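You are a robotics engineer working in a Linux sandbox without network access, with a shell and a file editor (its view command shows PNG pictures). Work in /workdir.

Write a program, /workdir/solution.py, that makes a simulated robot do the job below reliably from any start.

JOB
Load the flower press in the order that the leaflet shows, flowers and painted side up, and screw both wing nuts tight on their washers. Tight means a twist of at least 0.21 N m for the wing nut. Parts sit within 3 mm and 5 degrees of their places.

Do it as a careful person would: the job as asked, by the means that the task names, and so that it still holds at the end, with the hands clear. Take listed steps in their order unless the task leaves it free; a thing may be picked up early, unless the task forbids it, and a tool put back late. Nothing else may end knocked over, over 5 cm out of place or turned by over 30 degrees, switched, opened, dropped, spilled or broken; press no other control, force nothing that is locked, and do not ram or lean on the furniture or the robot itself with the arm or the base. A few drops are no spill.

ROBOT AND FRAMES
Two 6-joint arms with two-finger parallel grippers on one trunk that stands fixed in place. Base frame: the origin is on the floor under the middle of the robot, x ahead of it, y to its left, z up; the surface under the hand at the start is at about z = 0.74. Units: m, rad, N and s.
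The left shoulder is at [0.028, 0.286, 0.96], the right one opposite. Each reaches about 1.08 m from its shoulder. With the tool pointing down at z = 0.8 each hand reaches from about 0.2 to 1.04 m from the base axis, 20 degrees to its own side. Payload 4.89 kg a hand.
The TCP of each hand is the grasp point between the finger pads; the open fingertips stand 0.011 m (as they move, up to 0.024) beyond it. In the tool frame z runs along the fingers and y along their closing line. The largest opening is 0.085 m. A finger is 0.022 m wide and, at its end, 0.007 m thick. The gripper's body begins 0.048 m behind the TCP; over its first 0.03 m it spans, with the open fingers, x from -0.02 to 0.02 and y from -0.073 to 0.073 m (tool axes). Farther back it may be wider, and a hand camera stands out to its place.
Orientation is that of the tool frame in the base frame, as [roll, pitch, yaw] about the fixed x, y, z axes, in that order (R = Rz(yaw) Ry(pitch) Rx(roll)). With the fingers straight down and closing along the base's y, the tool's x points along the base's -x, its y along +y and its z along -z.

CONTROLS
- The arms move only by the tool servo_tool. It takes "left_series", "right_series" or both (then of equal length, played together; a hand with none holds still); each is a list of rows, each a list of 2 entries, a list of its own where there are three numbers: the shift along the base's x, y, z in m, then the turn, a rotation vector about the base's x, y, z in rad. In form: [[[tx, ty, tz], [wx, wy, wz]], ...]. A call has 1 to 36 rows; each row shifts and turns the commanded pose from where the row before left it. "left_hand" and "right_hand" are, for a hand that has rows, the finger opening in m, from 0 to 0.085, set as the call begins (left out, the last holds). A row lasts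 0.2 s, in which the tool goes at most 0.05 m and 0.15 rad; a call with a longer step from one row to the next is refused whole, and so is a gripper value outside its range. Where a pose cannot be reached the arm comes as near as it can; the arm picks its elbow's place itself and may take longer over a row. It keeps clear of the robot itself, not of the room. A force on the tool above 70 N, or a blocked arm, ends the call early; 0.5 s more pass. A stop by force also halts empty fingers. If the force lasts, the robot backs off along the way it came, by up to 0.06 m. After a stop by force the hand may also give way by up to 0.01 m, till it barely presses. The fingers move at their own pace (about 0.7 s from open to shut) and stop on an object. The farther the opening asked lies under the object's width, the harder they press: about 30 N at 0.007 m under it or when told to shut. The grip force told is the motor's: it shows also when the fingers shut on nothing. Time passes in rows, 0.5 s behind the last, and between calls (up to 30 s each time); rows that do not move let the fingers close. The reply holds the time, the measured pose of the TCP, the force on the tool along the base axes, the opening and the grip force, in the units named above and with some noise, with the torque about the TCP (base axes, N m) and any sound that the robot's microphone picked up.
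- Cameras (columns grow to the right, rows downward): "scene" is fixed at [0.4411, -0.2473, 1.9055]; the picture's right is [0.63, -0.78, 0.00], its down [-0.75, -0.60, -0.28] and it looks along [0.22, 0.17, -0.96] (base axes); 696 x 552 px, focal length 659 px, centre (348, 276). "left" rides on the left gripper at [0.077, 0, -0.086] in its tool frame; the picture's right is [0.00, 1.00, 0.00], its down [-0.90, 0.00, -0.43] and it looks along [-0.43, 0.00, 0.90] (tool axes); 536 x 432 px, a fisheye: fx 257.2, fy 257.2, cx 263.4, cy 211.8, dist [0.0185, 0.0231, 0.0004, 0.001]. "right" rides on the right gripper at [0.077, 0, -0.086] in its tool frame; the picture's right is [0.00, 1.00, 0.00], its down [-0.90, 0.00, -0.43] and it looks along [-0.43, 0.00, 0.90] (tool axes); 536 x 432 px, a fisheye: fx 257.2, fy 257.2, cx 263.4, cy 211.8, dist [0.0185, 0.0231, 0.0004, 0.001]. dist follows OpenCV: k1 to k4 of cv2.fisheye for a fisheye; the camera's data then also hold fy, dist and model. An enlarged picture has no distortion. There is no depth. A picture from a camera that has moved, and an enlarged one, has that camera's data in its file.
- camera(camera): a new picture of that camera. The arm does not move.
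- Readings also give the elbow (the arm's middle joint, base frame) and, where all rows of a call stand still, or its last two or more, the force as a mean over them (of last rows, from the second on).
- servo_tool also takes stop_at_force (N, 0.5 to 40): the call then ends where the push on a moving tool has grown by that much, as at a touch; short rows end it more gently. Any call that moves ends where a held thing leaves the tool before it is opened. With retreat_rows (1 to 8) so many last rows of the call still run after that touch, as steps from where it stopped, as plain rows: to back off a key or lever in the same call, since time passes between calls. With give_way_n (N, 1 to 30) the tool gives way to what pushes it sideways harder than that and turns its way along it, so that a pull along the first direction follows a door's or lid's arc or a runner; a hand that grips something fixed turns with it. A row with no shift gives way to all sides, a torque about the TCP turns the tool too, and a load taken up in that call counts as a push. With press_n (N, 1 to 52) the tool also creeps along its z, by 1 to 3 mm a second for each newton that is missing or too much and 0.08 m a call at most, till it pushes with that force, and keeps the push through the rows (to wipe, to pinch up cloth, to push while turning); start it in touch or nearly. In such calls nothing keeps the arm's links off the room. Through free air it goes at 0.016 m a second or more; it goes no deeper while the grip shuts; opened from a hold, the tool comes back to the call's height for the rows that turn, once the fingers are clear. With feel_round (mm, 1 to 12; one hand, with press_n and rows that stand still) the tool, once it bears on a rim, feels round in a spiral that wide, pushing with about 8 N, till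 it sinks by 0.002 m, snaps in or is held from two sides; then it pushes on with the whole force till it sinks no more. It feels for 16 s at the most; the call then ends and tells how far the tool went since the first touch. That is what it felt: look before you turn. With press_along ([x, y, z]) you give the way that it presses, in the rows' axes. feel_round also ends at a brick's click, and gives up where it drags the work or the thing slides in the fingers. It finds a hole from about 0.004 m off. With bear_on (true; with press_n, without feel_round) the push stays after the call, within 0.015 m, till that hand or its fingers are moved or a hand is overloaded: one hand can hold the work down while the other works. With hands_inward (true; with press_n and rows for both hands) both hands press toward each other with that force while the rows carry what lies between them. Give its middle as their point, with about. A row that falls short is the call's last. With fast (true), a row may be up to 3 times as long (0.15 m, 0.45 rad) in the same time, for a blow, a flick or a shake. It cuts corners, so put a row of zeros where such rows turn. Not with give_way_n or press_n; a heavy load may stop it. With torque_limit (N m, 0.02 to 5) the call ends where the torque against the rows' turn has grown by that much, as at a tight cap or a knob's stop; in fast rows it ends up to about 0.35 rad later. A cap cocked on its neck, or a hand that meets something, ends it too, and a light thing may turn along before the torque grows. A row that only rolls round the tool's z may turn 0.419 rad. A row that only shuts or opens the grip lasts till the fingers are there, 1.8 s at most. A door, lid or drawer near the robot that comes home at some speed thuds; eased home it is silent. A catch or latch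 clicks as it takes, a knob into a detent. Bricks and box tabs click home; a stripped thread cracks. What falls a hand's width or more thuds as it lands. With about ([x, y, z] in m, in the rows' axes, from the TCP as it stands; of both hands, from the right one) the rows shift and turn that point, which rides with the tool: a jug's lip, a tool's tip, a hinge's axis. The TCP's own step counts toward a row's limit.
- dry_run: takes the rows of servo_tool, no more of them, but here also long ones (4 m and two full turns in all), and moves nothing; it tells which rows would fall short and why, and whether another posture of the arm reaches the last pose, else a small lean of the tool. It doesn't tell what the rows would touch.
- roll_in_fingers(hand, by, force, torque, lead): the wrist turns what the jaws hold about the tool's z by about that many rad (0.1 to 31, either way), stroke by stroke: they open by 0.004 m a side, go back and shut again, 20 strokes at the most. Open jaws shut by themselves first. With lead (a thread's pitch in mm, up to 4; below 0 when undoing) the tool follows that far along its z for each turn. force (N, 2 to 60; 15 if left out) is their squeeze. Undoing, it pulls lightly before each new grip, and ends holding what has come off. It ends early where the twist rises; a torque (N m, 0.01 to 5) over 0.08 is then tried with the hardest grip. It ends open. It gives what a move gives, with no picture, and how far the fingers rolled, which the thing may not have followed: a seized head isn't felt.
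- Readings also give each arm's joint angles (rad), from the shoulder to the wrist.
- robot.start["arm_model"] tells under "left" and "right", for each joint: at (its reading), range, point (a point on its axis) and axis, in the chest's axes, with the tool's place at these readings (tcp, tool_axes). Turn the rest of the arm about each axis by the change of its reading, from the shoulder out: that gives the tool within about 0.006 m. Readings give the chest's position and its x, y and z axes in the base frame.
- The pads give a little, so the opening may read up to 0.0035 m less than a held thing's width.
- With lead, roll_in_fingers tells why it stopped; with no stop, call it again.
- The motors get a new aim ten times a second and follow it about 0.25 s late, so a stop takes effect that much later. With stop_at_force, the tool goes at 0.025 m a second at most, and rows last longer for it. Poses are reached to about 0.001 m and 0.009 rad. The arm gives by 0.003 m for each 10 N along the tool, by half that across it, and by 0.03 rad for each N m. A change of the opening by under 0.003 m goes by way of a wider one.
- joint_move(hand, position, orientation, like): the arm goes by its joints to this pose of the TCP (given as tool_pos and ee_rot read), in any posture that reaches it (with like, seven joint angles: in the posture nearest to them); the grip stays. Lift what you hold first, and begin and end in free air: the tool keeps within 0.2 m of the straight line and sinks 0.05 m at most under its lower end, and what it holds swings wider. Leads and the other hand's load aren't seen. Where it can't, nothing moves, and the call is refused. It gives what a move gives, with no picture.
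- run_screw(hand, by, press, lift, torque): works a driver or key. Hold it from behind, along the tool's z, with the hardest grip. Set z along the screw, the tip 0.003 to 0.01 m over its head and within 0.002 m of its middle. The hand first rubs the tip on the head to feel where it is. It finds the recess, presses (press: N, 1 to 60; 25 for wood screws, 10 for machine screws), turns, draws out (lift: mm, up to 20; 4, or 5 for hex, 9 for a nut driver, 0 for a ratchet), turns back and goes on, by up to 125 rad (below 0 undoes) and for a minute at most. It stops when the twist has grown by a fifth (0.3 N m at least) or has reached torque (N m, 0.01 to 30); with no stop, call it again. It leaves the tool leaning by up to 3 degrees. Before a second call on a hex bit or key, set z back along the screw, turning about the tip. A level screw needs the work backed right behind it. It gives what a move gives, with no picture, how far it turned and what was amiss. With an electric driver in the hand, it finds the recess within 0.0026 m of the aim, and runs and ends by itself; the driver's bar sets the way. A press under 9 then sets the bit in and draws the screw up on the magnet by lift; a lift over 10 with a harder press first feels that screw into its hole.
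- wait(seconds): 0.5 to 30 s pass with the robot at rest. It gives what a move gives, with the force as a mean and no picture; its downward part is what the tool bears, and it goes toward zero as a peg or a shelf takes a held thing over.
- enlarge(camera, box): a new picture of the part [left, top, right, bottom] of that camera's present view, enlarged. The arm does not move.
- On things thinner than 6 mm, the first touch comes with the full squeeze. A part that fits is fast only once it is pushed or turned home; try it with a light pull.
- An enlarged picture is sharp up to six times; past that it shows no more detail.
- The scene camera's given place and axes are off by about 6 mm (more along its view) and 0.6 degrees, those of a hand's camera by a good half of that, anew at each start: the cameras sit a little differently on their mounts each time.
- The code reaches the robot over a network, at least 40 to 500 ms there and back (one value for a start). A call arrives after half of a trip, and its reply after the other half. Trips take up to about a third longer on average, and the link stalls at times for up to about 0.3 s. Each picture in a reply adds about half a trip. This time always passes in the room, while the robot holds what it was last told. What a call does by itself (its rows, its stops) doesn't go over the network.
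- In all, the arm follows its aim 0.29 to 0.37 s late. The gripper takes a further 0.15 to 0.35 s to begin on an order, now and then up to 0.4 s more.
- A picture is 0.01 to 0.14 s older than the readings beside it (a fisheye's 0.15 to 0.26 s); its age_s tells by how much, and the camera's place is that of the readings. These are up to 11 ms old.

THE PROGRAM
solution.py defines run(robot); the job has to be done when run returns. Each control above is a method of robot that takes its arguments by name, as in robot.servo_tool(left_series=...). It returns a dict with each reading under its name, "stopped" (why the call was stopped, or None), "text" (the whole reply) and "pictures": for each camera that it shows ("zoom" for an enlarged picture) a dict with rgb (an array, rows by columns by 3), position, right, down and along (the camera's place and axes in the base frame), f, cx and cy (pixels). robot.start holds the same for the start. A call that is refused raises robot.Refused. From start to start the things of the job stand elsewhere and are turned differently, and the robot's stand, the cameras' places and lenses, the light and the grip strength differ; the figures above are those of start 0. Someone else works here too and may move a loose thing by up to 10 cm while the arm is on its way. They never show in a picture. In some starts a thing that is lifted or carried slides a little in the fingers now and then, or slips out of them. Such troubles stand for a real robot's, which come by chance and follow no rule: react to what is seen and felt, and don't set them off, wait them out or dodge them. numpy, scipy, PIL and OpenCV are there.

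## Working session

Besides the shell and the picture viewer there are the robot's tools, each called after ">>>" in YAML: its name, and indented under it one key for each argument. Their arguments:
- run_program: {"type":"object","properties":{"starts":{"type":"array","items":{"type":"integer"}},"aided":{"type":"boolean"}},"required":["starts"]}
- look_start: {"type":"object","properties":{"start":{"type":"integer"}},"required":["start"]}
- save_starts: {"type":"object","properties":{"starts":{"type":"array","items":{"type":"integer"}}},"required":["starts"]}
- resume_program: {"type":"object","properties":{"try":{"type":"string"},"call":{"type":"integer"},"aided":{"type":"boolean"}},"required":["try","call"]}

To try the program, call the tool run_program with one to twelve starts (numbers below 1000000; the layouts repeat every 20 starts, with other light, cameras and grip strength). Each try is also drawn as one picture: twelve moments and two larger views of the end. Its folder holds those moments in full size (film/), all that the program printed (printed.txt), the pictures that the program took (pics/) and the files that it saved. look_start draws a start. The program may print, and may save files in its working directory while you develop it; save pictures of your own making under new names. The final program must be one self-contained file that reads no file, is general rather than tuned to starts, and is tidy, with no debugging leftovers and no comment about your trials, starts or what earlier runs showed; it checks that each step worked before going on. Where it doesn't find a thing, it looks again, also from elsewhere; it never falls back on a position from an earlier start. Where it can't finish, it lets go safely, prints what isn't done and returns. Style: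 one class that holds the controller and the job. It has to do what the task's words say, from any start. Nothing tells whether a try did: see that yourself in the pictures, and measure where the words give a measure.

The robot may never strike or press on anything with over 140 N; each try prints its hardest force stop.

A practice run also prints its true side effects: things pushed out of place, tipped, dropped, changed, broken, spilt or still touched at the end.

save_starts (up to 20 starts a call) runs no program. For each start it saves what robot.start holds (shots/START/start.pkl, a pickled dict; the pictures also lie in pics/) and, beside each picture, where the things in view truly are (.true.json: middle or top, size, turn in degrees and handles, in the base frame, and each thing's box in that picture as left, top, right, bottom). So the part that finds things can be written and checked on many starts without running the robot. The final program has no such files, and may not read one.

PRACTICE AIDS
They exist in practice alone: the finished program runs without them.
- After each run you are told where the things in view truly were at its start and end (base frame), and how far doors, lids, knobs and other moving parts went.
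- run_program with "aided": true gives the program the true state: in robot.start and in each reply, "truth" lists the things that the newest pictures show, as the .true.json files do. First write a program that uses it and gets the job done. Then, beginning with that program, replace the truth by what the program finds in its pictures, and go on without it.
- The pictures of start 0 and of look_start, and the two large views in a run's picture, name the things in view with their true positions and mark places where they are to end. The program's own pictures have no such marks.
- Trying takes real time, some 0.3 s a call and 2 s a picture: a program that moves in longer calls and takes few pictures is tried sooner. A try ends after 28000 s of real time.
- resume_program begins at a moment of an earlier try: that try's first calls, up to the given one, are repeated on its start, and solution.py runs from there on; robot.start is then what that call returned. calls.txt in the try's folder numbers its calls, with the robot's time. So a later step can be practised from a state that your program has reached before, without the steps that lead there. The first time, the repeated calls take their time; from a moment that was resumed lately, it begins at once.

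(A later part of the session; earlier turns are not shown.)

```bash
cd /workdir; sed -n 520,960p dev/main.py
```

```text
    count, patches, stats, _ = cv2.connectedComponentsWithStats(mask)
    if count < 2:
        return None
    brass = places[patches == 1 + stats[1:, cv2.CC_STAT_AREA].argmax()]
    wings = np.linalg.svd(brass - brass.mean(0), full_matrices=False)[2][0]
    pose = frame(brass.mean(0), np.arctan2(wings[1], wings[0]))
    x, y, _ = apply(inverse(pose), brass).T
    foot = y[np.abs(x) < 0.006].mean()
    if not (0.027 < np.ptp(x) < 0.037 and 600 < len(brass) < 1800 and abs(foot) > 0.001):
        return None
    return pose @ frame(yaw=np.pi * (foot < 0)) @ tipping(FALLEN)


def slid(pose, shifts, sinks, pitches):
    """Poses that a held thing may have slid to, the nearest first."""
    slides = sorted(product(shifts, sinks, pitches), key=lambda s: abs(s[0]) + abs(s[1]) + 0.03 * abs(s[2]))
    return [pose @ nudge((x, 0, -z, 0, pitch, 0)) for x, z, pitch in slides]


class FlowerPress:
    """The controller and the job. One hand works at a time while the other waits aside."""

    def __init__(self, robot):
        self.robot = robot
        self.state = robot.start
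        self.hand = "left"
        self.mount = {hand: np.eye(4) for hand in SIDE}
        self.balance = {hand: grey_gains(robot.start["pictures"][hand]["rgb"]) for hand in SIDE}
        self.base = None
        self.layers = []
        self.stack = 0.0
        self.held = None
        self.source = None
        self.trail = np.empty((0, 2))
        self.attempts = 0
        self.spoilt = []
        self.missed = None
        self.right_edge = 0.0
        self.far_edge = 0.0

    def note(self, *words):
        pass

    # ------------------------------------------------------------ moving

    def reading(self, name):
        return self.state[f"{self.hand}_{name}"]

    def tool(self):
        pose = frame(self.reading("tool_pos"))
        pose[:3, :3] = Rotation.from_euler("xyz", self.reading("ee_rot")).as_matrix()
        return pose

    def from_shoulder(self, pose, hand):
        """The level way from an arm's first axis to a pose."""
        axis = np.add(self.robot.start["arm_model"][hand]["point"][0], self.robot.start["chest position"])
        return pose[:2, 3] - axis[:2]

    def stretch(self, pose, hand):
        return np.linalg.norm(self.from_shoulder(pose, hand))

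    def wall_lean(self, pose):
        """The lean that keeps the forearm off the wall, where the tool goes farther to the right than the sheets lay."""
        return tipping(-np.clip(5 * (self.right_edge - pose[1, 3]), 0, 0.45))

    def servo(self, rows, grip=None, **options):
        """Play rows; returns why they were stopped, or None."""
        if grip is not None:
            options[self.hand + "_hand"] = float(grip)
        for first in range(0, len(rows), 36):
            self.state = self.robot.servo_tool(**{self.hand + "_series": rows[first:first + 36]}, **options)
            if self.state["stopped"]:
                self.note("stopped:", self.state["stopped"][:90], self.reading("tool_pos"))
                break
        if self.held is not None and "left the tool" in (self.state["stopped"] or ""):
            self.lose_hold()
        return self.state["stopped"]

    def move(self, *poses, pace=0.04, grip=None):
        """Go through free air in straight lines."""
        stopped = self.servo(rows_through([self.tool(), *poses], pace) + [STILL], grip)
        if stopped or distance(self.tool(), poses[-1]) > 0.012:
            raise Setback(stopped or "a pose is out of reach")

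    def travel(self, pose, grip=None):
        """Go to a pose by way of a height at which nothing stands in the way."""
        if self.tool()[2, 3] < TRAVEL_Z - 0.008:
            self.move(at_height(self.tool(), TRAVEL_Z), pace=0.025)
        here, high = self.tool(), at_height(pose, max(TRAVEL_Z, pose[2, 3]))
        route = [high, pose] if pose[2, 3] < TRAVEL_Z else [pose]
        if abs(heading_of(here) - heading_of(pose)) > 2.5:
            route.insert(0, tool_frame((here[:3, 3] + high[:3, 3]) / 2, (heading_of(here) + heading_of(pose)) / 2))
        self.move(*route, grip=grip)

    def carry(self, place):
        """Lift the held thing, gently at first, and take it to a place, with the fingertips above the bolts."""
        thing, goal = self.tool() @ self.held, place @ inverse(self.held)
        clear = BASE_Z + BOLT_LENGTH + fingertip(self.reading("width")) + 0.005 + 0.04 * tilt_of(goal)
        place = shifted(place, (0, 0, max(0, clear - goal[2, 3])))
        free = at_height(thing, np.clip(place[2, 3], thing[2, 3], thing[2, 3] + 0.012))
        high = at_height(thing, max(thing[2, 3], place[2, 3] + 0.06 * tilt_of(thing)))
        half = frame((high[:3, 3] + place[:3, 3]) / 2, (yaw_of(high) + yaw_of(place)) / 2)
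        route = [pose @ inverse(self.held) for pose in (thing, free, high, half, place)]
        if self.servo(rows_through(route[:2], 0.006) + rows_through(route[1:], 0.04) + [STILL]):
            raise Setback(self.state["stopped"])

    def advance(self, pose, pace, force):
        """Go straight to a pose or to a touch; returns how far above the pose the tool stays."""
        self.servo(rows_through([self.tool(), pose], pace), stop_at_force=force)
        return self.tool()[2, 3] - pose[2, 3]

    def lower(self, z, pace, force):
        return self.advance(at_height(self.tool(), z), pace, force)

    def settle(self, pose, within, lever=0.0):
        """Correct the aim till the measured tool stands at the pose; lever is the held thing's half length."""
        for attempt in range(8):
            miss = step_between(self.tool(), pose)
            off = np.linalg.norm(miss[:2]) + lever * abs(miss[5])
            arrived = off < within * (1 + attempt / 6) and abs(miss[2]) < 0.0015
            if arrived or np.linalg.norm(self.reading("wrist_force")) > 4:
                break
            share = 1.0 if np.linalg.norm(miss[:3]) > 0.003 else 0.8
            if self.servo(rows_through([np.eye(4), nudge(share * miss)], 0.02)):
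                raise Setback(self.state["stopped"])
        self.note("settled", attempt, np.round(miss * 1000, 1))

    def reach_down(self, pose, clear, opening):
        """Feel down to a pose, taking aim at the shift clear from it; returns how far above it the tool stays."""
        above = shifted(pose, clear)
        self.travel(at_height(above, max(TRAVEL_Z, above[2, 3])), opening)
        if self.advance(above, 0.005, 4) < 0.003 or not self.state["stopped"]:
            self.settle(above, 0.0008, 0.04)
            self.advance(pose, 0.003, 3)
        return self.tool()[2, 3] - pose[2, 3]

    def load(self):
        """The weight that hangs on the tool, as a mean at rest."""
        self.servo([STILL] * 4)
        return -self.reading("wrist_force")[2]

    def grip(self, opening):
        self.servo([STILL], opening)

    def park(self):
        self.travel(tool_frame((0.46, SIDE[self.hand] * 0.44, 1.0)))

    def use(self, hand):
        if hand != self.hand:
            self.park()
            self.hand = hand

    # ------------------------------------------------------------ looking

    def as_view(self, picture):
        given = np.eye(4)
        given[:3] = np.c_[picture["right"], picture["down"], picture["along"], picture["position"]]
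        image = picture["rgb"].astype(np.float32) * self.balance[self.hand]
        fisheye = picture.get("model") == "fisheye"
        if fisheye:
            image /= exposure(image)
        return {"image": image, "smooth": cv2.GaussianBlur(image, (0, 0), 0.7),
                "given": given, "camera": given @ self.mount[self.hand],
                "focal": np.array([picture["f"], picture.get("fy", picture["f"])]),
                "centre": np.array([picture["cx"], picture["cy"]]) - 0.5,
                "dist": np.array(picture["dist"]) if fisheye else None,
                "tool": self.tool(), "opening": self.reading("width"), "covers": []}

    def look(self):
        time.sleep(0.2)
        self.state = {**self.state, **self.robot.camera(camera=self.hand)}
        return self.as_view(self.state["pictures"][self.hand])

    def look_from(self, pose):
        """A view from a pose, or from as near to it as the arm reaches; an empty hand opens wide."""
        way = self.from_shoulder(pose, self.hand)
        beyond = max(0, np.linalg.norm(way) - REACH + 0.3 * (pose[2, 3] - TRAVEL_Z))
        self.travel(shifted(pose, np.r_[-beyond * way / np.linalg.norm(way), 0]), 0.085 if self.held is None else None)
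        return self.look()

    def look_closely(self, view, point, half=45):
        """An enlarged picture of a point that the view shows."""
        height, width = view["image"].shape[:2]
        x, y = np.clip(project(view, point), half, [width - half, height - half]).astype(int).tolist()
        reply = self.robot.enlarge(camera=self.hand, box=[x - half, y - half, x + half, y + half])
        return self.as_view(reply["pictures"]["zoom"])

    # ------------------------------------------------------------ the base

    def top(self, above=0.0):
        """The pose of the stack's top face, or of a place above it."""
        return self.base @ frame((0, 0, self.stack + above))

    def bolt(self, end):
        return self.base @ frame((end * BOLT_X, 0, BOLT_LENGTH))

    def fit_base(self, view, pose, sides, sink=FIXED, reaches=(10, 6, 3, 2), known=None):
        """The base's pose near a guess, or None unless so many of its sides show there.

        Less will do for finding it at a known pose: a fallen sheet may hide a side.
        """
        if any(len(side) == 0 for side in base_outline(apply(inverse(pose), view["camera"][:3, 3]))):
            sides = min(sides, 2)
        view = covered(view, pose @ frame((0, 0, self.stack)))
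        pose, support = fit_outline(view, base_outline, pose, [0.004, 0.004, sink, FIXED, FIXED, 0.04],
                                    reaches, WOOD_EDGE, sides)
        self.note("base", np.round(pose[:3, 3], 4), round(yaw_of(pose), 4), "support", round(support, 2), sides)
        return pose if support > (0.45 if same_place(pose, known) else 0.7) else None

    def base_guesses(self, view, near, radius, yaws, least):
        """Rough poses of the base with their contrasts: by the layer that tops it, then by its own wood."""
        tops = [(kind, SHEET_SIZE, BASE_Z + self.stack) for kind in self.layers[-1:]]
        for kind, size, z in tops + [("base", BASE_SIZE, BASE_Z)]:
            found = find_rectangles(view, kind, size, np.r_[near, z], radius, yaws, 0.002, least)
            yield from ((at_height(pose, BASE_Z), contrast) for pose, contrast in islice(found, 2))

    def spot_base(self, view, rough, sides):
        """The base's pose within a few centimetres of a rough one, or None."""
        yaws = yaw_of(rough) + np.radians(np.arange(-16, 17, 2))
        for pose, _ in self.base_guesses(view, rough[:2, 3], 0.03, yaws, 0.3):
            pose = self.fit_base(view, pose, sides, 0.005, known=self.base)
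            if pose is not None:
                return pose
        return None

    def look_over(self, base, x):
        """A view from straight above a point of the base's middle line, the base across the picture."""
        heading = yaw_of(facing(base @ frame(yaw=np.pi / 2), 0.6 * SIDE[self.hand]))
        return self.look_from(eye_over(apply(base, (x, 0, 0)), TRAVEL_Z + 0.005, heading))

    def search_base(self):
        """Look over the table for the base and make sure of both its ends from close by."""
        spots = [(0.63, 0.0), (0.47, 0.0), (0.72, 0.0), (0.62, 0.14), (0.62, -0.14), (0.45, 0.14), (0.45, -0.14)]
        if self.base is not None:
            spots.sort(key=lambda spot: np.linalg.norm(self.base[:2, 3] - spot))
        for spot in spots:
            view = self.look_from(eye_over(spot, 1.0))
            for pose, contrast in self.base_guesses(view, spot, 0.28, ALL_YAWS, 0.45):
                self.note("base contrast", np.round(pose[:2, 3], 3), round(contrast, 2))
                if self.base is not None and distance(pose, self.base) > 0.14:
                    continue
                pose = facing(pose, 0.0 if self.base is None else yaw_of(self.base))
                pose = self.spot_base(self.look_over(pose, -BOLT_X), pose, 3)
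                if pose is not None and self.fit_base(self.look_over(pose, BOLT_X), pose, 3, 0.005) is not None:
                    self.base = at_height(pose, BASE_Z)
                    return
        raise Setback("the press base is not in sight")

    def calibrate(self, hand):
        """Find how a hand's camera sits on its mount, from views of the base from several sides."""
        self.use(hand)
        self.search_base()
        sightings = []
        for yaw, back, tool_z in ((1.45, 0.03, 0.85), (0.7, 0.05, 0.94), (0.0, 0.05, 0.87),
                                  (-0.7, 0.0, 0.93), (-1.45, 0.02, 0.85)):
            view = self.look_from(eye_over(self.base[:3, 3], tool_z, yaw * SIDE[hand]) @ frame((back, 0, 0)))
            pose = self.spot_base(view, self.base, 2)
            if pose is None:
                raise Setback("the press base has moved")
            sightings.append((view, find_edges(view, base_outline, pose, 2, WOOD_EDGE)))

        def misses(step):
            base = self.base @ frame(step[6:9], step[9])
            return np.concatenate([edge_misses(view, edges, base, view["given"] @ nudge(step))
                                   for view, edges in sightings])

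        spread = [0.005] * 3 + [0.007] * 3 + [0.01, 0.01, 0.00005, 0.05]
        step = np.zeros(len(spread))
        for scale in (10, 2, 0.5, 0.3):
            step = robust_solve(misses, spread, scale, step)
        self.note("calibration", self.hand, np.round(step * 1000, 2), "median miss", np.median(np.abs(misses(step))), np.mean(np.abs(misses(step)) < 0.6))
        if np.mean(np.abs(misses(step)) < 0.6) < 0.85:
            raise Setback("the views of the press base do not agree")
        self.mount[hand] = nudge(step)
        self.base = self.base @ frame((step[6], step[7], 0), step[9])

    def inspect(self, x):
        """Measure the base from above a point of it, searching for it if it has moved; returns the view."""
        for _ in range(3):
            view = self.look_over(self.base, x)
            pose = self.fit_base(view, self.base, 3)
            if pose is not None:
                self.base = pose
                return view
            pose = self.spot_base(view, self.base, 3)
            if pose is None:
                self.search_base()
            elif same_place(pose, self.base):
                return view
            else:
                self.base = at_height(pose, BASE_Z)
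        raise Setback("the press base cannot be measured")

    def measure_bolt(self, end):
        view = self.inspect(end * BOLT_X)
        rough = self.bolt(end)
        starts = [shifted(rough, (x, y, 0)) for x, y in product((0, -0.0012, 0.0012), repeat=2)]
        tip, support = best_fit(self.look_closely(view, rough[:3, 3]), bolt_outline, starts,
                                [0.001, 0.001, FIXED, FIXED, FIXED, FIXED], (8, 5, 3), 4)
        self.note("bolt", np.round(tip[:3, 3], 4), np.round((tip - rough)[:3, 3] * 1000, 2), "support", round(support, 2))
        return (tip if support > 0.7 else rough)[:3, 3]

    # ------------------------------------------------------------ finding loose things

    def spot(self, view, kind, near, radius):
        """Rough poses and scores of loose things of a kind round the point near, the likeliest first."""
        close = radius < 0.1
        if kind in LAYERS:
            found = find_rectangles(view, kind, SHEET_SIZE, near, radius, ALL_YAWS, 0.002, 0.3 if close else 0.4)
        else:
            rings = find_rings(view, kind, near, radius, 0.0005 if close else 0.001, 0.4 if kind == "washer" else 0.5)
            found = ((self.grounded(view, kind, pose), score) for pose, score in rings)
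            found = ((pose, score) for pose, score in found if not self.on_bolt(pose))
        found = list(islice((guess for guess in found if self.credible(kind, *guess)), 4))
        self.note(kind, [(np.round(p[:3, 3], 3).tolist(), round(yaw_of(p), 2), round(c, 2)) for p, c in found])
        return found

    def credible(self, kind, pose, score):
        """Whether a find is worth a closer look. Beyond where the sheets lay are the leaflet's drawings and the wall."""
        x, y = pose[:2, 3]
        near = x < self.far_edge + 0.12 or not self.layers
        if kind in LAYERS:
            return near or score > 0.62
        return near and (y > self.right_edge - 0.05 or score > CLEAR)

    def grounded(self, view, kind, pose):
        """A washer's or a nut's rough pose, moved along the line of sight onto the press or down to the table."""
        ray = pose[:3, 3] - view["camera"][:3, 3]
        for z, size in ((BASE_Z + self.stack, SHEET_SIZE), (BASE_Z, BASE_SIZE)):
            moved = shifted(pose, ray * (z + THICKNESS[kind] - pose[2, 3]) / ray[2])
            if np.all(np.abs((inverse(self.base) @ moved)[:2, 3]) < np.array(size) / 2):
                return moved
        return shifted(pose, ray * (LOOSE_Z - pose[2, 3]) / ray[2])

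    def find(self, kind, hands):
        """Look over the table, first where a part was lost; the hand that finds one stays in use.

        A washer or a nut that shows only faintly, and not along the way of a lost one, is left to a second round.
        """
        level = TRAY_REST_Z + THICKNESS[kind] if kind in LAYERS else LOOSE_Z
        spots = [(hand, (x, SIDE[hand] * y), 1.0, 0.36, least) for least in (CLEAR * (kind not in LAYERS), 0)
                 for x, y in ((0.57, 0.30), (0.68, 0.26), (0.43, 0.24), (0.55, 0.06)) for hand in hands]
        trail, self.trail = self.trail, np.empty((0, 2))
        if len(trail):
            spots.insert(0, (self.hand, trail.mean(0), 0.98, 0.26, spots[0][-1]))
        for hand, (x, y), tool_z, radius, least in spots:
            self.use(hand)
            found = self.spot(self.look_from(eye_over((x, y), tool_z)), kind, np.array([x + 0.03, y, level]), radius)
            found = [(rough, score + np.any(np.linalg.norm(trail - rough[:2, 3], axis=1) < 0.04)) for rough, score in found]
            for rough, score in sorted(found, key=lambda guess: -guess[1]):
                if score > least and self.stretch(rough, hand) < REACH + 0.02:
                    thing = self.measure_sheet(kind, rough) if kind in LAYERS else self.measure_small(kind, rough)
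                    if thing is not None:
                        return thing
        raise Setback(f"no {kind} is in sight")

    def on_bolt(self, pose):
        return any(np.linalg.norm((pose - self.bolt(end))[:2, 3]) < 0.011 for end in (-1, 1))

    def measure_sheet(self, kind, rough):
        """A sheet from straight above, level or aslant; None if it does not show there."""
        for _ in range(3):
            rough = facing(rough, 0.0)
            view = self.look_from(tool_frame(np.r_[rough[:2, 3], TRAVEL_Z], yaw_of(rough)))
            found = self.spot(view, kind, rough[:3, 3], 0.04)
            if not found:
                return None
            before, rough = rough, facing(found[0][0], yaw_of(rough))
            if distance(before, rough) < 0.015:
                break
        sheet, support = fit_sheet(view, kind, rough)
        self.note("sheet", np.round(sheet[:3, 3], 4), round(yaw_of(sheet), 3), "tilt", np.round(sheet[2, :2], 3), "support", round(support, 2), "colour", round(face_colours(view, kind, sheet).mean(), 2))
        if support < 0.68 or face_colours(view, kind, sheet).mean() < 0.3:
            return None
        return sheet if tilt_of(sheet) > 0.06 else frame(sheet[:3, 3], yaw_of(sheet))

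    def measure_small(self, kind, rough):
        """A washer or a wing nut from straight above, the hand clear of leaflet and wall; None if it does not show."""
        for _ in range(3):
            x, y = rough[:2, 3]
            heading = 1.5 if y < self.right_edge + 0.09 else 1.5 * SIDE[self.hand] * (x > 0.6)
            pose, eye = eye_over((x, y), TRAVEL_Z, heading), frame((x, y, TRAVEL_Z + 0.086))
            view = self.look_from(eye @ self.wall_lean(pose) @ inverse(eye) @ pose)
            found = self.spot(view, kind, rough[:3, 3], 0.03)
            if not found:
                return None
            before, rough = rough, found[0][0]
            if distance(before, rough) < 0.012:
                break
        view = self.look_closely(view, rough[:3, 3])
        thing = self.fit_small(view, kind, rough)
        return fallen_nut(view, rough) if thing is None and kind == "wing nut" else thing

    def fit_small(self, view, kind, rough):
        """A washer or a standing nut at about a rough pose, from an enlarged picture; or None."""
        outline, turn = washer_outline, FIXED
        if kind == "wing nut":
            outline, turn = nut_outline, 0.1
            for wings, _ in islice(find_rectangles(view, kind, NUT_SIZE, rough[:3, 3], 0.002, ALL_YAWS, 0.0004, 0.0), 1):
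                rough = frame(rough[:3, 3], yaw_of(wings))
        ray = rough[:3, 3] - view["camera"][:3, 3]
        shifts = sorted(product((0, -0.0015, 0.0015), repeat=2), key=np.linalg.norm)
        starts = [shifted(rough, (x, y, 0) + ray * rise / ray[2]) for x, y in shifts for rise in (0, 0.01, -0.01)]
        pose, support = best_fit(view, outline, starts, [0.003, 0.003, 0.01, FIXED, FIXED, turn], (14, 8, 4, 2), 4)
        self.note("small", kind, np.round(pose[:3, 3], 4), round(yaw_of(pose), 3), "support", round(support, 2))
        return pose if support > 0.62 and abs(pose[2, 3] - rough[2, 3]) < 0.022 else None

    # ------------------------------------------------------------ holding

    def take(self, thing, width, opening, depth, least, along=0.0, lean=np.eye(4)):
        """Grip a thing across its width; returns False if the fingers cannot get down beside it.

        The fingertips go depth below its top face, or at least least where they meet something. Square on, they
        would ride over a thin edge that lies on a surface, so there the hand tips and bites with their corners.
        """
        upright = frame(apply(thing, (along, 0, 0))) @ lean @ frame(yaw=yaw_of(thing))
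        low, high = np.sort(apply(inverse(upright) @ thing, [(along, -width / 2, 0), (along, width / 2, 0)])[:, 2])
        up, squeeze = upright[:3, 2], 0.008
        goal = upright @ tool_frame((0, 0, low - depth + fingertip(opening)))
        reached = depth - self.reach_down(goal, up * (high - low + max(depth, 0.008) + 0.004), opening)
        self.note("take depth", round(reached, 4), "along", along, "lean", round(tilt_of(lean), 2), "of", round(depth, 4))
        if reached < least:
            return False
        if reached < 0.0045 and width > WING_WIDTH:
            corners = upright @ frame((0, 0, low - min(reached + 0.003, depth - 0.001)))
            goal, squeeze = corners @ on_corners(-0.45, opening), 0.005
            short = self.reach_down(goal, up * (high - low + 0.013), opening)
            self.note("tipped: short", round(short, 4))
        self.grip(max(width - squeeze, 0))
        self.hold(thing, width)
        return True

    def hold(self, thing, width):
        """Take note of the thing that the fingers have shut on, and make sure that they have it."""
        self.source = self.tool()
        self.held = inverse(self.source) @ thing
        self.held[1, 3] = 0
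        self.note("grip", self.reading("width"), self.reading("grasp_force"), self.reading("wrist_force"), np.round(self.held[:3, 3] * 1000, 2))
        self.missed = None if self.grips(width) else thing
        self.check_hold(width)
```

```bash
cd /workdir; sed -n 960,1409p dev/main.py
```

```text
    def grips(self, width):
        return max(0.85 * width - 0.002, 0.0012) < self.reading("width") < width + 0.002 and self.reading("grasp_force") > 5

    def check_hold(self, width):
        if not self.grips(width):
            self.lose_hold()

    def lose_hold(self):
        self.held = None
        self.spoilt.append(self.source)
        self.trail = np.linspace(self.source[:2, 3], self.tool()[:2, 3], 20)
        raise Setback("the part has slipped out of the fingers")

    def release(self, opening):
        self.held = None
        self.grip(opening)

    def let_go(self):
        """Put what the fingers still hold back, or else down where it is; open them and lift the hand."""
        if self.held is not None:
            with suppress(Setback):
                self.travel(shifted(self.source, (0, 0, 0.02)))
                self.settle(shifted(self.source, (0, 0, 0.016)), 0.0008)
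        if self.held is not None:
            self.lower(self.source[2, 3], 0.003, 3)
        self.release(min(self.reading("width") + 0.01, 0.085))
        self.move(at_height(self.tool(), max(TRAVEL_Z, self.tool()[2, 3])), pace=0.02)

    def measure_held(self, kind):
        """See how the thing sits in the fingers; returns the view."""
        view = self.look()
        before = view["tool"] @ self.held
        if kind in LAYERS:
            self.check_hold(SHEET_SIZE[1])
            starts = slid(before, (0, -0.006, 0.006, -0.012, 0.012), (0, 0.005), (0, -0.1, 0.1))
            roll = 0.005
            if tilt_of(self.held) > 0.05:
                starts, roll = starts[:1] + tipped(view, view["tool"] @ frame(self.held[:3, 3]) @ FINGERS_DOWN), 0.05
            pose, support = best_fit(view, sheet_outline(kind), starts,
                                     [0.003, 0.0005, 0.003, roll, 0.05, 0.005], (5, 3, 2), 4)
        else:
            width, outline = (2 * WASHER_RADIUS, washer_outline) if kind == "washer" else (WING_WIDTH, held_nut_outline)
            self.check_hold(width)
            starts, play = slid(before, (0,), (0, 0.0015, 0.003, 0.0045, 0.006), (0,)), FIXED
            if tilt_of(self.held) > 0.6:
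                starts, play = slid(before, (0, -0.001, 0.001, -0.002, 0.002, -0.003, 0.003), (0,), (0,)), 0.002
            pose, support = best_fit(self.look_closely(view, before[:3, 3]), outline, starts,
                                     [play, 0.0003, 0.001, 0.005, FIXED, FIXED], (8, 5, 3), 2)
            x, _, z = (inverse(before) @ pose)[:3, 3]
            pose = before @ frame((x, 0, min(z, 0.0005)))
        self.note("held", np.round((inverse(view["tool"]) @ pose)[:3, 3] * 1000, 2), np.round(step_between(FINGERS_DOWN, inverse(view["tool"]) @ pose)[3:] * 1000), "support", round(support, 2))
        if support > (0.6 if kind in LAYERS else 0.4):
            self.held = inverse(view["tool"]) @ pose
        return view

    # ------------------------------------------------------------ the layers

    def lay_sheet(self, kind):
        self.pick_sheet(kind)
        self.thread_sheet(kind)
        self.lower(BASE_Z + self.stack + fingertip(SHEET_SIZE[1]) + 0.001 + 0.03 * tilt_of(self.held), 0.005, 6)
        self.note("down", self.reading("tool_pos"), self.reading("wrist_force"))
        self.release(0.066)

    def pick_sheet(self, kind):
        """Grip a sheet by its middle or, if that is hemmed in, nearer to an end, which may have to be pushed clear."""
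        sheet = self.find(kind, sorted(SIDE, key=lambda hand: hand != self.hand))
        for way in (-1, -1, -1, 1, 1, 1, 1):
            if any(self.take_sheet(kind, sheet, along) for along in (0, -0.04, 0.04, -0.07, 0.07)):
                self.right_edge = min(self.right_edge, sheet[1, 3])
                self.far_edge = max(self.far_edge, sheet[0, 3], self.base[0, 3])
                return
            self.push_along(sheet, way)
            sheet = self.measure_sheet(kind, sheet)
            if sheet is None:
                break
        raise Setback(f"the fingers cannot get round the {kind}")

    def take_sheet(self, kind, sheet, along):
        """Grip a sheet at a place along it where no grip has failed yet.

        The hand leans with the sheet, as far as the wall allows and a fingertip still gets beside the low edge.
        It reaches well below the sheet, unless that has fallen and lies so high that another may be under it.
        """
        if any(np.linalg.norm(apply(sheet, (along, 0, 0))[:2] - tool[:2, 3]) < 0.012 for tool in self.spoilt):
            return False
        pitch, roll = np.arcsin(sheet[2, :2])
        low_edge = THICKNESS[kind] + abs(pitch) * SHEET_SIZE[0] / 2 + pitch * along
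        most = min(0.6, (low_edge - 0.0012) / 0.0075)
        roll = np.clip(roll, -most, np.clip((sheet[1, 3] - self.right_edge + 0.02) / 0.3, 0, most))
        if sheet[1, 3] < self.right_edge + 0.02 and sheet[2, 3] > TRAY_REST_Z - 0.003 and tilt_of(sheet) < 0.06:
            roll = -0.11
        lean = frame(yaw=yaw_of(sheet)) @ tipping(roll, -pitch) @ frame(yaw=-yaw_of(sheet))
        raised = sheet[2, 3] - THICKNESS[kind] - abs(sheet[2, 1]) * 0.013 > TRAY_REST_Z + 0.0017
        depth = THICKNESS[kind] + (0.001 if raised and self.spoilt else 0.0075)
        return self.take(sheet, SHEET_SIZE[1], 0.06, depth, -0.0007, along, lean)

    def push_along(self, sheet, way):
        """Push a sheet a little way along its length by its other end, there by the high corner if it lies aslant."""
        corner = apply(sheet, (-way * (SHEET_SIZE[0] / 2 + 0.0135), np.clip(0.12 * sheet[2, 1], -0.017, 0.017), 0))
        start = tool_frame(corner + (0, 0, fingertip(0) - 0.0025), yaw_of(sheet))
        short = self.reach_down(start, (0, 0, 0.01), 0.0)
        self.advance(shifted(self.tool(), way * 0.028 * sheet[:3, 0]), 0.004, 4)
        self.note("pushed", way, round(short, 4), np.round((inverse(start) @ self.tool())[:3, 3], 4), self.reading("wrist_force"))
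        self.move(shifted(self.tool(), -way * 0.002 * sheet[:3, 0] + (0, 0, 0.01)))

    def thread_sheet(self, kind):
        """Bring the held sheet's holes over both bolts and a little way down them.

        The base is checked beside the sheet, which may hide it altogether from a tipped hand.
        """
        def place(gap, x=0.0, y=0.0):
            return facing(self.base, 0.0) @ frame((x, y, BOLT_LENGTH + gap + THICKNESS[kind]))

        for _ in range(4):
            self.carry(place(0.012, 0.005, 0.012))
            view = self.measure_held(kind)
            view = covered(view, view["tool"] @ self.held)
            base = self.fit_base(view, self.base, 1, reaches=(6, 3, 2), known=self.base)
            if base is not None:
                self.base = base
            elif tilt_of(self.held) < 0.2:
                raise Setback("the press base has moved")
            self.settle(place(0.007) @ inverse(self.held), 0.0008, BOLT_X)
            short = self.lower((place(-0.008) @ inverse(self.held))[2, 3], 0.003, 4)
            sheet = self.measure_held(kind)["tool"] @ self.held
            self.note("in: short", round(short, 4))
            if max(apply(sheet, [(-BOLT_X, 0, 0), (BOLT_X, 0, 0)])[:, 2]) < place(-0.003)[2, 3]:
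                return
        raise Setback(f"the {kind} does not go onto the bolts")

    def sheet_lies(self, kind, laid):
        """Whether a sheet of this kind now tops the stack; if so it is counted.

        A spacer hardly stands out from the bare base, so one that was laid there needs less proof.
        """
        try:
            view = self.inspect(-0.06)
        except Setback:
            if laid:
                raise
            return False
        place = self.top(THICKNESS[kind])
        sheet, support = fit_outline(view, sheet_outline(kind), place, [0.002, 0.002, 0.003, 0.02, 0.02, 0.02], (5, 3, 2), parts=5)
        colours = face_colours(view, kind, place)
        self.note("placed", np.round(step_between(np.eye(4), inverse(place) @ sheet) * 1000, 1), "support", round(support, 2), "colour", round(colours.mean(), 2), round(colours.min(), 2))
        fits = colours.min() > 0.15 and support > 0.45 and np.linalg.norm((sheet - place)[:2, 3]) < 0.003
        lies = fits or laid and colours.mean() > 0.25
        if lies:
            self.layers.append(kind)
            self.stack += THICKNESS[kind]
        return lies

    # ------------------------------------------------------------ washers and nuts

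    def nearer_hands(self, end):
        return sorted(SIDE, key=lambda hand: self.stretch(self.bolt(end), hand))

    def inward(self):
        """The heading at which a tipped hand over the press leans away from its side and, far out, toward the robot."""
        return -SIDE[self.hand] * np.interp(self.base[0, 3], [0.45, 0.7], [1.6, 2.3])

    def fetch_small(self, kind, end):
        """Find a washer or a nut, by the hand nearer to its bolt if it can; returns it and the bolt's tip."""
        thing = self.find(kind, self.nearer_hands(end))
        tip = self.measure_bolt(end)
        thing = self.measure_small(kind, thing)
        if thing is None:
            raise Setback(f"the {kind} is no longer where it was seen")
        return thing, tip

    def thread_small(self, kind, end, tip):
        """Bring the held washer or nut over a bolt's tip, feel for the hole and go down the bolt."""
        def place(gap):
            return frame(tip + (0, 0, gap + THICKNESS[kind]), yaw)

        yaw = self.inward() if tilt_of(self.held) > 0.6 else np.clip(heading_of(self.tool()), -1.5, 1.5)
        for _ in range(4):
            self.carry(place(0.009))
            if not self.board_stays(self.measure_held(kind)):
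                tip = self.measure_bolt(end)
                self.carry(place(0.009))
                self.measure_held(kind)
            self.settle(place(0.004) @ inverse(self.held), 0.0006)
            down, own_weight = place(-0.0075) @ inverse(self.held), self.load()
            short = self.lower(down[2, 3], 0.003, 2.5)
            self.note("in: short", round(short, 4))
            for beyond, rows, feel in ((0.0025, [STILL] * 6, {}), (0.0047, [STILL], {"feel_round": 2.5})):
                if short > beyond:
                    self.servo(rows, press_n=4, press_along=[0, 0, -1], **feel)
                    short = self.tool()[2, 3] - down[2, 3]
                    self.note("felt: short" if feel else "pressed: short", round(short, 4), np.round((self.tool() - down)[:2, 3] * 1000, 1), self.reading("wrist_force"))
            if short < 0.0047 and np.linalg.norm((self.tool() - down)[:2, 3]) < 0.0035 or self.holds_on(own_weight):
                return
            self.carry(place(0.009))
            tip = self.measure_bolt(end)
        raise Setback(f"the {kind} does not go onto the bolt")

    def holds_on(self, own_weight):
        """Lift the held thing a little; if it takes more than itself along, it is caught and is set down again."""
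        low = self.tool()
        self.move(shifted(low, (0, 0, 0.005)), pace=0.003)
        caught = self.load() > own_weight + 0.8
        self.note("pull", round(own_weight, 2), self.reading("wrist_force"), caught)
        if caught:
            self.lower(low[2, 3], 0.003, 4)
        return caught

    def board_stays(self, view):
        """Whether the top board shows where it was last measured."""
        board, support = fit_outline(view, lambda eye: rectangle_sides(SHEET_SIZE), self.top(),
                                     [0.002, 0.002, 0.0005, FIXED, FIXED, 0.02], (5, 3, 2), parts=2)
        self.note("board", np.round((board - self.top())[:3, 3] * 1000, 1), "support", round(support, 2))
        return support > 0.55 and distance(board, self.top()) < 0.003

    def take_washer(self, washer):
        """Grip a washer. One that lies flat takes a steeply tipped hand, from whichever side has room for it."""
        if self.take(frame(washer[:3, 3]), 2 * WASHER_RADIUS, 0.026, 0.008, 0.0045):
            return
        for heading in np.roll((0.9, 2.1, -2.1, 1.5, -1.5, 2.6, -0.9, -2.6), -self.attempts) * -SIDE[self.hand]:
            if heading > 0 or washer[1, 3] > self.right_edge + 0.15:
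                washer = frame(washer[:3, 3], heading)
                short = self.reach_down(shifted(washer, (0, 0, -0.005)) @ on_corners(0.85, 0.023), (0, 0, 0.011), 0.023)
                self.note("tipped: short", round(short, 4), round(yaw_of(washer), 2))
                if short < 0.0055:
                    self.grip(0.014)
                    self.hold(washer, 2 * WASHER_RADIUS)
                    return
        raise Setback("the fingers cannot get round the washer")

    def lay_washer(self, end):
        washer, tip = self.fetch_small("washer", end)
        self.take_washer(washer)
        self.thread_small("washer", end, tip)
        self.lower(BASE_Z + self.stack + fingertip(0.018) + 0.001, 0.003, 6)
        self.release(0.03)

    def washer_lies(self, end, laid):
        return self.on_end("washer", end) is not None

    def take_nut(self, nut):
        """Grip a nut by its wings; far out to the side the hand leans to keep the arm off the wall. Returns the lean."""
        nut = facing(nut, 0.9 * nut[1, 3])
        lean = self.wall_lean(nut)
        slant = tilt_of(lean)
        rise, opening = 0.0005 + 0.005 * slant, 0.008 + 0.007 * slant
        if not any(self.take(nut, WING_WIDTH, opening, -rise, -0.0045, along, lean) for along in (0, -0.009, 0.009)):
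            raise Setback("the fingers cannot get round the wing nut")
        self.held[:3, :3] = (tipping(-step_between(FINGERS_DOWN, self.held)[3]) @ self.held)[:3, :3]
        return slant

    def stand_on_board(self, x):
        """Set the held nut down on the top board, where it can be gripped from straight above; returns its pose."""
        yaw = yaw_of(self.tool() @ self.held) - 0.8 * SIDE[self.hand]
        place = frame(apply(self.top(THICKNESS["wing nut"]), (x, 0, 0)), yaw)
        self.carry(shifted(place, (0, 0, 0.012)))
        self.check_hold(WING_WIDTH)
        self.lower((place @ inverse(self.held))[2, 3] - 0.006, 0.003, 2)
        self.release(0.02)
        return self.nut_at(place)

    def nut_at(self, place):
        self.trail = place[None, :2, 3]
        nut = self.measure_small("wing nut", place)
        if nut is None:
            raise Setback("the wing nut is not on the top board")
        self.trail = self.trail[:0]
        return nut

    def take_fallen(self, nut):
        """Grip a fallen nut; returns by how much the hand can then turn it toward its foot.

        That takes the ends of its wings and a tipped hand. Without room for it, any grip from straight above will do.
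        """
        ends = frame(np.r_[apply(nut, (0, 0, 0.007))[:2], TABLE_Z - 0.002], yaw_of(nut) + np.pi / 2)
        grasps = [(ends, -0.55, 0.026, 1.65)] if abs(yaw_of(ends)) < 2.5 else []
        grasps += [(facing(ends @ frame(yaw=yaw), 0.0), 0.0, shut, 0.0)
                   for yaw, shut in ((0.0, 0.026), (1.57, 0.009), (0.8, 0.009), (-0.8, 0.009))]
        for place, pitch, shut, turn in grasps:
            grasp = place @ on_corners(pitch, 0.04)
            self.travel(at_height(grasp, TRAVEL_Z), 0.04)
            own_weight = self.load()
            place = shifted(place, (0, 0, self.reach_down(grasp, (0, 0, TRAVEL_Z - grasp[2, 3]), 0.04)))
            self.grip(shut)
            self.note("fallen: corner", np.round(place[:3, 3], 4), round(yaw_of(place), 2), turn, self.reading("width"), self.reading("grasp_force"))
            if self.reading("width") > shut + 0.003 and self.reading("grasp_force") > 8:
                self.hold(place, self.reading("width"))
                if not self.holds_on(own_weight):
                    return turn
            self.release(0.04)
        raise Setback("the fingers cannot get round the wing nut")

    def turn_up(self, nut, x):
        """Bring a fallen nut to the top board and set it down there, on its foot if it can be; returns its pose."""
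        turn = self.take_fallen(nut)
        width = self.reading("width")
        place = frame(apply(self.top(), (x, 0, 0)), self.inward())
        goal = place @ tipping(pitch=turn) @ inverse(self.held)
        over = tool_frame(np.r_[place[:2, 3], 0.89], heading_of(goal))
        self.travel(over)
        self.move(at_height(goal, 0.89), shifted(goal, (0, 0, 0.035)))
        self.check_hold(width)
        short = self.lower(goal[2, 3] - 0.004, 0.003, 2.5)
        self.note("set down: short", round(short, 4), self.reading("width"))
        self.release(0.046)
        self.move(at_height(self.tool(), 0.89), over, pace=0.02)
        return self.nut_at(shifted(place, (0, 0, THICKNESS["wing nut"])))

    def start_nut(self, end):
        """Set a nut on a bolt. One that seems to stand, but whose wings the fingers have missed, is upside down."""
        nut, tip = self.fetch_small("wing nut", end)
        if nut[2, 2] > 0 and self.missed is not None and distance(nut, self.missed) < 0.005:
            nut = facing(nut, -np.pi / 2) @ tipping(np.pi)
        for _ in range(5):
            if nut[2, 2] < 0:
                nut = self.turn_up(nut, end * 0.024)
            elif self.take_nut(nut) > 0.05:
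                nut = self.stand_on_board(end * 0.032)
            else:
                self.thread_small("wing nut", end, tip)
                self.release(0.02)
                return
        raise Setback("the wing nut does not stand upright")

    def on_end(self, kind, end):
        """The washer or the nut that sits on one of the bolts, or None."""
        view = self.inspect(end * BOLT_X)
        z = self.top(THICKNESS[kind])[2, 3] if kind == "washer" else BASE_Z + BOLT_LENGTH - 0.002
        rough = at_height(self.bolt(end), z)
        thing = self.fit_small(self.look_closely(view, rough[:3, 3]), kind, rough)
        if thing is None or np.linalg.norm((thing - self.bolt(end))[:2, 3]) > 0.003 or abs(thing[2, 3] - z) > 0.012:
            return None
        return thing

    def nut_stands(self, end, laid):
        return self.on_end("wing nut", end) is not None

    # ------------------------------------------------------------ screwing

    # The fingers shut on the bolt's end, so that they make a slot for the wings, and their tips bear on the hub.

    def above_seat(self):
        """How far the fingertips stand above the hub of a nut that sits on its washer."""
        return self.tool()[2, 3] - fingertip(0) - self.top(THICKNESS["washer"] + THICKNESS["wing nut"])[2, 3]

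    def stroke(self, hard):
        """Shut the fingers and turn the nut on; returns after what angle its twist stopped the turn, or None."""
        heading = heading_of(self.tool())
        turn = STROKE_END - heading
        if hard:
            self.servo([STILL] * 4, SLOT, press_n=6)
            first = max(turn, -0.5)
            stopped = self.servo([STILL] * 7 + rolling_rows(first, 0.08) + rolling_rows(turn - first, 0.15), 0.0,
                                 press_n=HOLD_DOWN, torque_limit=TWIST)
        else:
            stopped = self.servo([STILL] * 4 + rolling_rows(turn, 0.415), SLOT, press_n=6, torque_limit=0.14)
        self.note("stroke", hard, round(self.above_seat(), 4), self.reading("tool_pos"), round(heading, 2), round(heading_of(self.tool()), 2), self.reading("width"), self.reading("wrist_force"), self.reading("wrist_torque"))
        if not -0.002 < self.above_seat() < 0.009 or self.reading("width") > 0.0112:
            raise Setback("the fingers are not on the wing nut's hub")
        return heading - heading_of(self.tool()) if "torque" in (stopped or "") else None

    def leave_wings(self, back=0.0):
        """Take back the push, open the fingers and roll them back round the wings."""
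        ease = ARM_GIVE * max(self.reading("wrist_force")[2], 0)
        if self.servo(rising_row(ease + 0.0005) + [STILL] * 3 + rolling_rows(back, 0.415), ROUND_WINGS):
            raise Setback(self.state["stopped"])

    def screw_down(self, end):
        """Run a nut down in half turns, and turn it on, the base held down, till its twist stops the hand at once."""
        if self.stretch(self.bolt(end), self.hand) > REACH - 0.03:
            self.use(self.nearer_hands(end)[0])
        nut = self.on_end("wing nut", end)
        if nut is None:
            self.start_nut(end)
            raise Setback("the wing nut had come off its bolt")
        slot = tool_frame(nut[:3, 3] + (0, 0, fingertip(0) + 0.0015), yaw_of(facing(nut, 0.1)))
        self.travel(slot, ROUND_WINGS)
        hard = self.above_seat() < 0.003
        for _ in range(30):
            self.settle(slot, 0.0007)
            turned = self.stroke(hard)
            height, hub = self.above_seat(), self.tool()[:3, 3]
            wings = heading_of(self.tool()) + max(self.reading("width") - WING_WIDTH, 0) / 0.022
            tight = hard and turned is not None and turned < 0.45
            wings += np.pi * (wings + np.pi < STROKE_START and not tight)
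            self.leave_wings(wings - heading_of(self.tool()))
            if tight:
                break
            hard = hard or turned is not None or height < 0.002
            slot = tool_frame(np.r_[slot[:2, 3], hub[2] + 0.0015], wings)
        else:
            raise Setback("the wing nut does not get tight")
        if height > 0.0015:
            raise Setback("the wing nut binds above its washer")

    # ------------------------------------------------------------ the job

    def attempt(self, act, check, subject):
        """Do a step till its check shows that it worked; returns what stood in its way, or None."""
        trouble, acted, self.spoilt = None, False, []
        for self.attempts in range(12):
            try:
                if trouble is not None:
                    self.let_go()
                    if check(subject, acted):
                        return None
                acted = False
                act(subject)
                acted = True
                if check(subject, acted):
                    return None
                trouble, acted = "the part is not in its place", False
            except (Setback, self.robot.Refused) as setback:
                trouble = setback
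            self.note("SETBACK", trouble)
        return trouble

    def steps(self):
        """Each step's name, what does it, what checks it and what it concerns."""
        for hand in ("right", "left"):
            yield f"finding the press with the {hand} hand", self.calibrate, lambda hand, done: done, hand
        for number, kind in enumerate(LAYERS, 1):
            yield f"layer {number} ({kind})", self.lay_sheet, self.sheet_lies, kind
        for number, end in enumerate((1, -1), 1):
            yield f"washer {number}", self.lay_washer, self.washer_lies, end
        for number, end in enumerate((1, -1), 1):
            yield f"setting on wing nut {number}", self.start_nut, self.nut_stands, end
        for name, end in (("tightening wing nut 2", -1), ("tightening wing nut 1", 1), ("checking wing nut 2", -1)):
            yield name, self.screw_down, lambda end, done: done, end

    def do_job(self):
        steps = list(self.steps())
        for index, (name, *step) in enumerate(steps):
            self.note("STEP", name)
            trouble = self.attempt(*step)
            if trouble is not None:
                print(f"Stopped: {trouble}. Not done: " + ", ".join(name for name, *_ in steps[index:]))
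                break
        else:
            print("The press is loaded and both wing nuts are tight.")
        for withdraw in (self.let_go, self.park):
            try:
                withdraw()
            except (Setback, self.robot.Refused) as setback:
                print(f"The hand could not withdraw as planned: {setback}")


def run(robot):
    FlowerPress(robot).do_job()
```

```bash
cd /workdir; cat dev/x10.py; echo ------; cat dev/x14.py; echo -----; cat dev/lg.sh dev/lg2.sh; cat dev/off.py; nproc
```

```text
# practice: let sheets go on purpose at a random point of the carry, to try the recovery code
import random as _rd
_rng = _rd.Random(START)
SHARE = 0.6
def drop_on_way(d, carry, place):
    servo = d.servo
    def split(rows, grip=None, **o):
        d.servo = servo
        k = _rng.randint(2, len(rows) - 2)
        servo(rows[:k])
        d.note('DROP', k, len(rows), d.reading('tool_pos'))
        held, d.held = d.held, None
        servo(rows[k:k + 4], min(0.085, d.reading('width') + 0.012))
        d.lose_hold()
    d.servo = split
    carry(place)
def script(d):
    d.calibrate('right'); d.calibrate('left')
    carry = d.carry
    for n, kind in enumerate(LAYERS, 1):
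        d.note('STEP', 'layer', n, kind)
        todo = [1] if _rng.random() < SHARE else []
        dropped = bool(todo); t0 = d.robot.t; calls = [0]
        d.carry = lambda place: drop_on_way(d, carry, place) if todo and todo.pop() else carry(place)
        def act(kind):
            calls[0] += 1
            if calls[0] > 5 or d.robot.t - t0 > 420: raise Setback('harness: enough')
            d.lay_sheet(kind)
        def check(kind, laid):
            return d.sheet_lies(kind, laid) if calls[0] <= 5 and (laid or d.robot.t - t0 < 420) else False
        trouble = d.attempt(act, check, kind)
        d.note('RESULT', n, kind, 'dropped' if dropped else 'plain', 'OK' if trouble is None else 'FAIL', calls[0], round(d.robot.t - t0))
        if trouble is not None: break
------
# practice: let washers go on the way and tip nuts over on purpose, to try the recovery code; no screwing
import random as _rd
_rng = _rd.Random(START)
def drop_on_way(d, carry, place, topple):
    servo = d.servo
    def split(rows, grip=None, **o):
        d.servo = servo
        if topple:
            servo(rows[:max(3, int(len(rows) * _rng.uniform(0.45, 0.7)))] + [STILL])
            if distance(d.tool(), d.top()) > 0.14: d.lower(0.81, 0.004, 3)
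            d.move(d.tool() @ tipping(_rng.choice((-1, 1)) * 1.1))
            d.note('DROP', d.reading('tool_pos')); d.held = None; d.grip(0.03)
            d.move(tool_frame(np.r_[d.tool()[:2, 3], 0.86], heading_of(d.tool())))
        else:
            k = _rng.randint(2, len(rows) - 3)
            servo(rows[:k]); d.note('DROP', k, len(rows), d.reading('tool_pos')); d.held = None
            servo(rows[k:k + 4], min(0.085, d.reading('width') + 0.012))
        d.lose_hold()
    d.servo = split
    carry(place)
def script(d):
    carry = d.carry
    for name, act, check, subject in list(d.steps())[:14]:
        d.note('STEP', name)
        small = 'washer' in name or 'nut' in name
        todo = [1] if small and _rng.random() < (0.5 if 'washer' in name else 0.8) else []
        dropped = bool(todo); t0 = d.robot.t; calls = [0]
        d.carry = lambda place: drop_on_way(d, carry, place, 'nut' in name) if todo and todo.pop() else carry(place)
        def act2(s):
            calls[0] += 1
            if calls[0] > 6 or d.robot.t - t0 > 450: raise Setback('harness: enough')
            act(s)
        trouble = d.attempt(act2, lambda s, laid: check(s, laid) if calls[0] <= 6 and (laid or d.robot.t - t0 < 450) else False, subject)
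        if small or calls[0] > 1: d.note('RESULT', name, 'dropped' if dropped else 'plain', 'OK' if trouble is None else 'FAIL', calls[0], round(d.robot.t - t0))
        if trouble is not None and not small: break
-----
#!/bin/bash
# lg.sh run step [lines]: the log of one step from its DROP, short
awk -v n="STEP $2" 'index($0,n){p=1} p&&/RESULT/{print; exit} p' /workdir/runs/$1/log.txt | grep -v "settled\|stopped in row.*as much as was asked\|\] base \[.*support 1\|\] bolt \[" | sed 's/the commanded pose is now the.*\[/[/; s/stopped: stopped in row//; s/ [0-9]*s v/ v/; s/, 0.753\], 0.0//g' | cut -c1-150 | awk '/DROP/{p=1} p' | head -${3:-30}
#!/bin/bash
# lg2.sh run step lines: the essentials of one step
awk -v n="STEP $2" 'index($0,n){p=1} p&&/RESULT/{print; exit} p' /workdir/runs/$1/log.txt | grep -v "settled\|stopped in row.*as much as was asked\|\] base \[.*support \(1\|0.[89]\)\|\] bolt \[\|placed.*colour 0.0$\|\] [a-z ]* \[(\[" | sed 's/the commanded pose is now the.*\[/[/; s/stopped: stopped in row//; s/ [0-9]*s v/ v/; s/the part has slipped out of the fingers/slip/; s/^\[[0-9]* /[/' | cut -c1-120 | head -${3:-30}
import sys,pickle,json,glob; sys.path.insert(0,'/workdir/dev')
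from main import *
from PIL import Image
np.set_printoptions(suppress=True,linewidth=200,precision=4,legacy='1.25')
class Fake:
    def __init__(s,st): s.start=st
_st={}
def start_job(i):
    st=pickle.load(open(f'/workdir/shots/{i}/start.pkl','rb')); j=FlowerPress(Fake(st)); j.note=lambda *w:print('   ',*w)
    return j,st
def lv(f):
    if not f.endswith('.pkl'): r,n=f.split(':'); f=f'/workdir/runs/{r}/v{int(n):03d}.pkl'
    d=pickle.load(open(f,'rb')); d['rgb']=cv2.imdecode(d['png'],1); d['image']=(d['rgb']*d['balance']).astype(np.float32); d['image']=d['image']/(exposure(d['image']) if d['dist'] is not None else 1); d['image']=d['image'].astype(np.float32); d['smooth']=cv2.GaussianBlur(d['image'],(0,0),0.7); d.setdefault('covers',[]); return d
def grid(ims,cols,out='/workdir/pics/m.png',w=None):
    ims=[np.clip(i,0,255).astype(np.uint8) for i in ims]; ims=[i if i.ndim==3 else np.dstack([i]*3) for i in ims]
    if w: ims=[cv2.resize(i,(w,i.shape[0]*w//i.shape[1]),interpolation=cv2.INTER_AREA if w<i.shape[1] else cv2.INTER_CUBIC) for i in ims]
    H=max(i.shape[0] for i in ims);W=max(i.shape[1] for i in ims); o=np.zeros((H*((len(ims)+cols-1)//cols),W*cols,3),np.uint8)
    for k,i in enumerate(ims): o[k//cols*H:k//cols*H+i.shape[0],k%cols*W:k%cols*W+i.shape[1]]=i
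    Image.fromarray(o).save(out)
def dots(im,uv,c=(255,0,0),r=0.8):
    for p in np.atleast_2d(uv):
        if np.abs(p).max()<5000: cv2.circle(im,tuple((p*16).astype(int).tolist()),int(r*16),c,-1,cv2.LINE_AA,4)
def label(im,t): cv2.putText(im,str(t),(5,22),0,0.7,(255,255,0),2); return im
def overlay(v,outline,pose,falling=None,r=0.9):
    im=np.clip(v['image'],0,255).astype(np.uint8); e=find_edges(v,outline,pose,2,falling)
    if e is None: return im
    px=project(v,apply(pose,e.points)); ok=e.found&(np.abs(np.sum((px-e.pixels)*e.across,1))<(0.7 if v['dist'] is not None else 1.2))
    dots(im,px[ok],(0,255,0),r); dots(im,px[~ok],(255,0,0),r); return im
2
```

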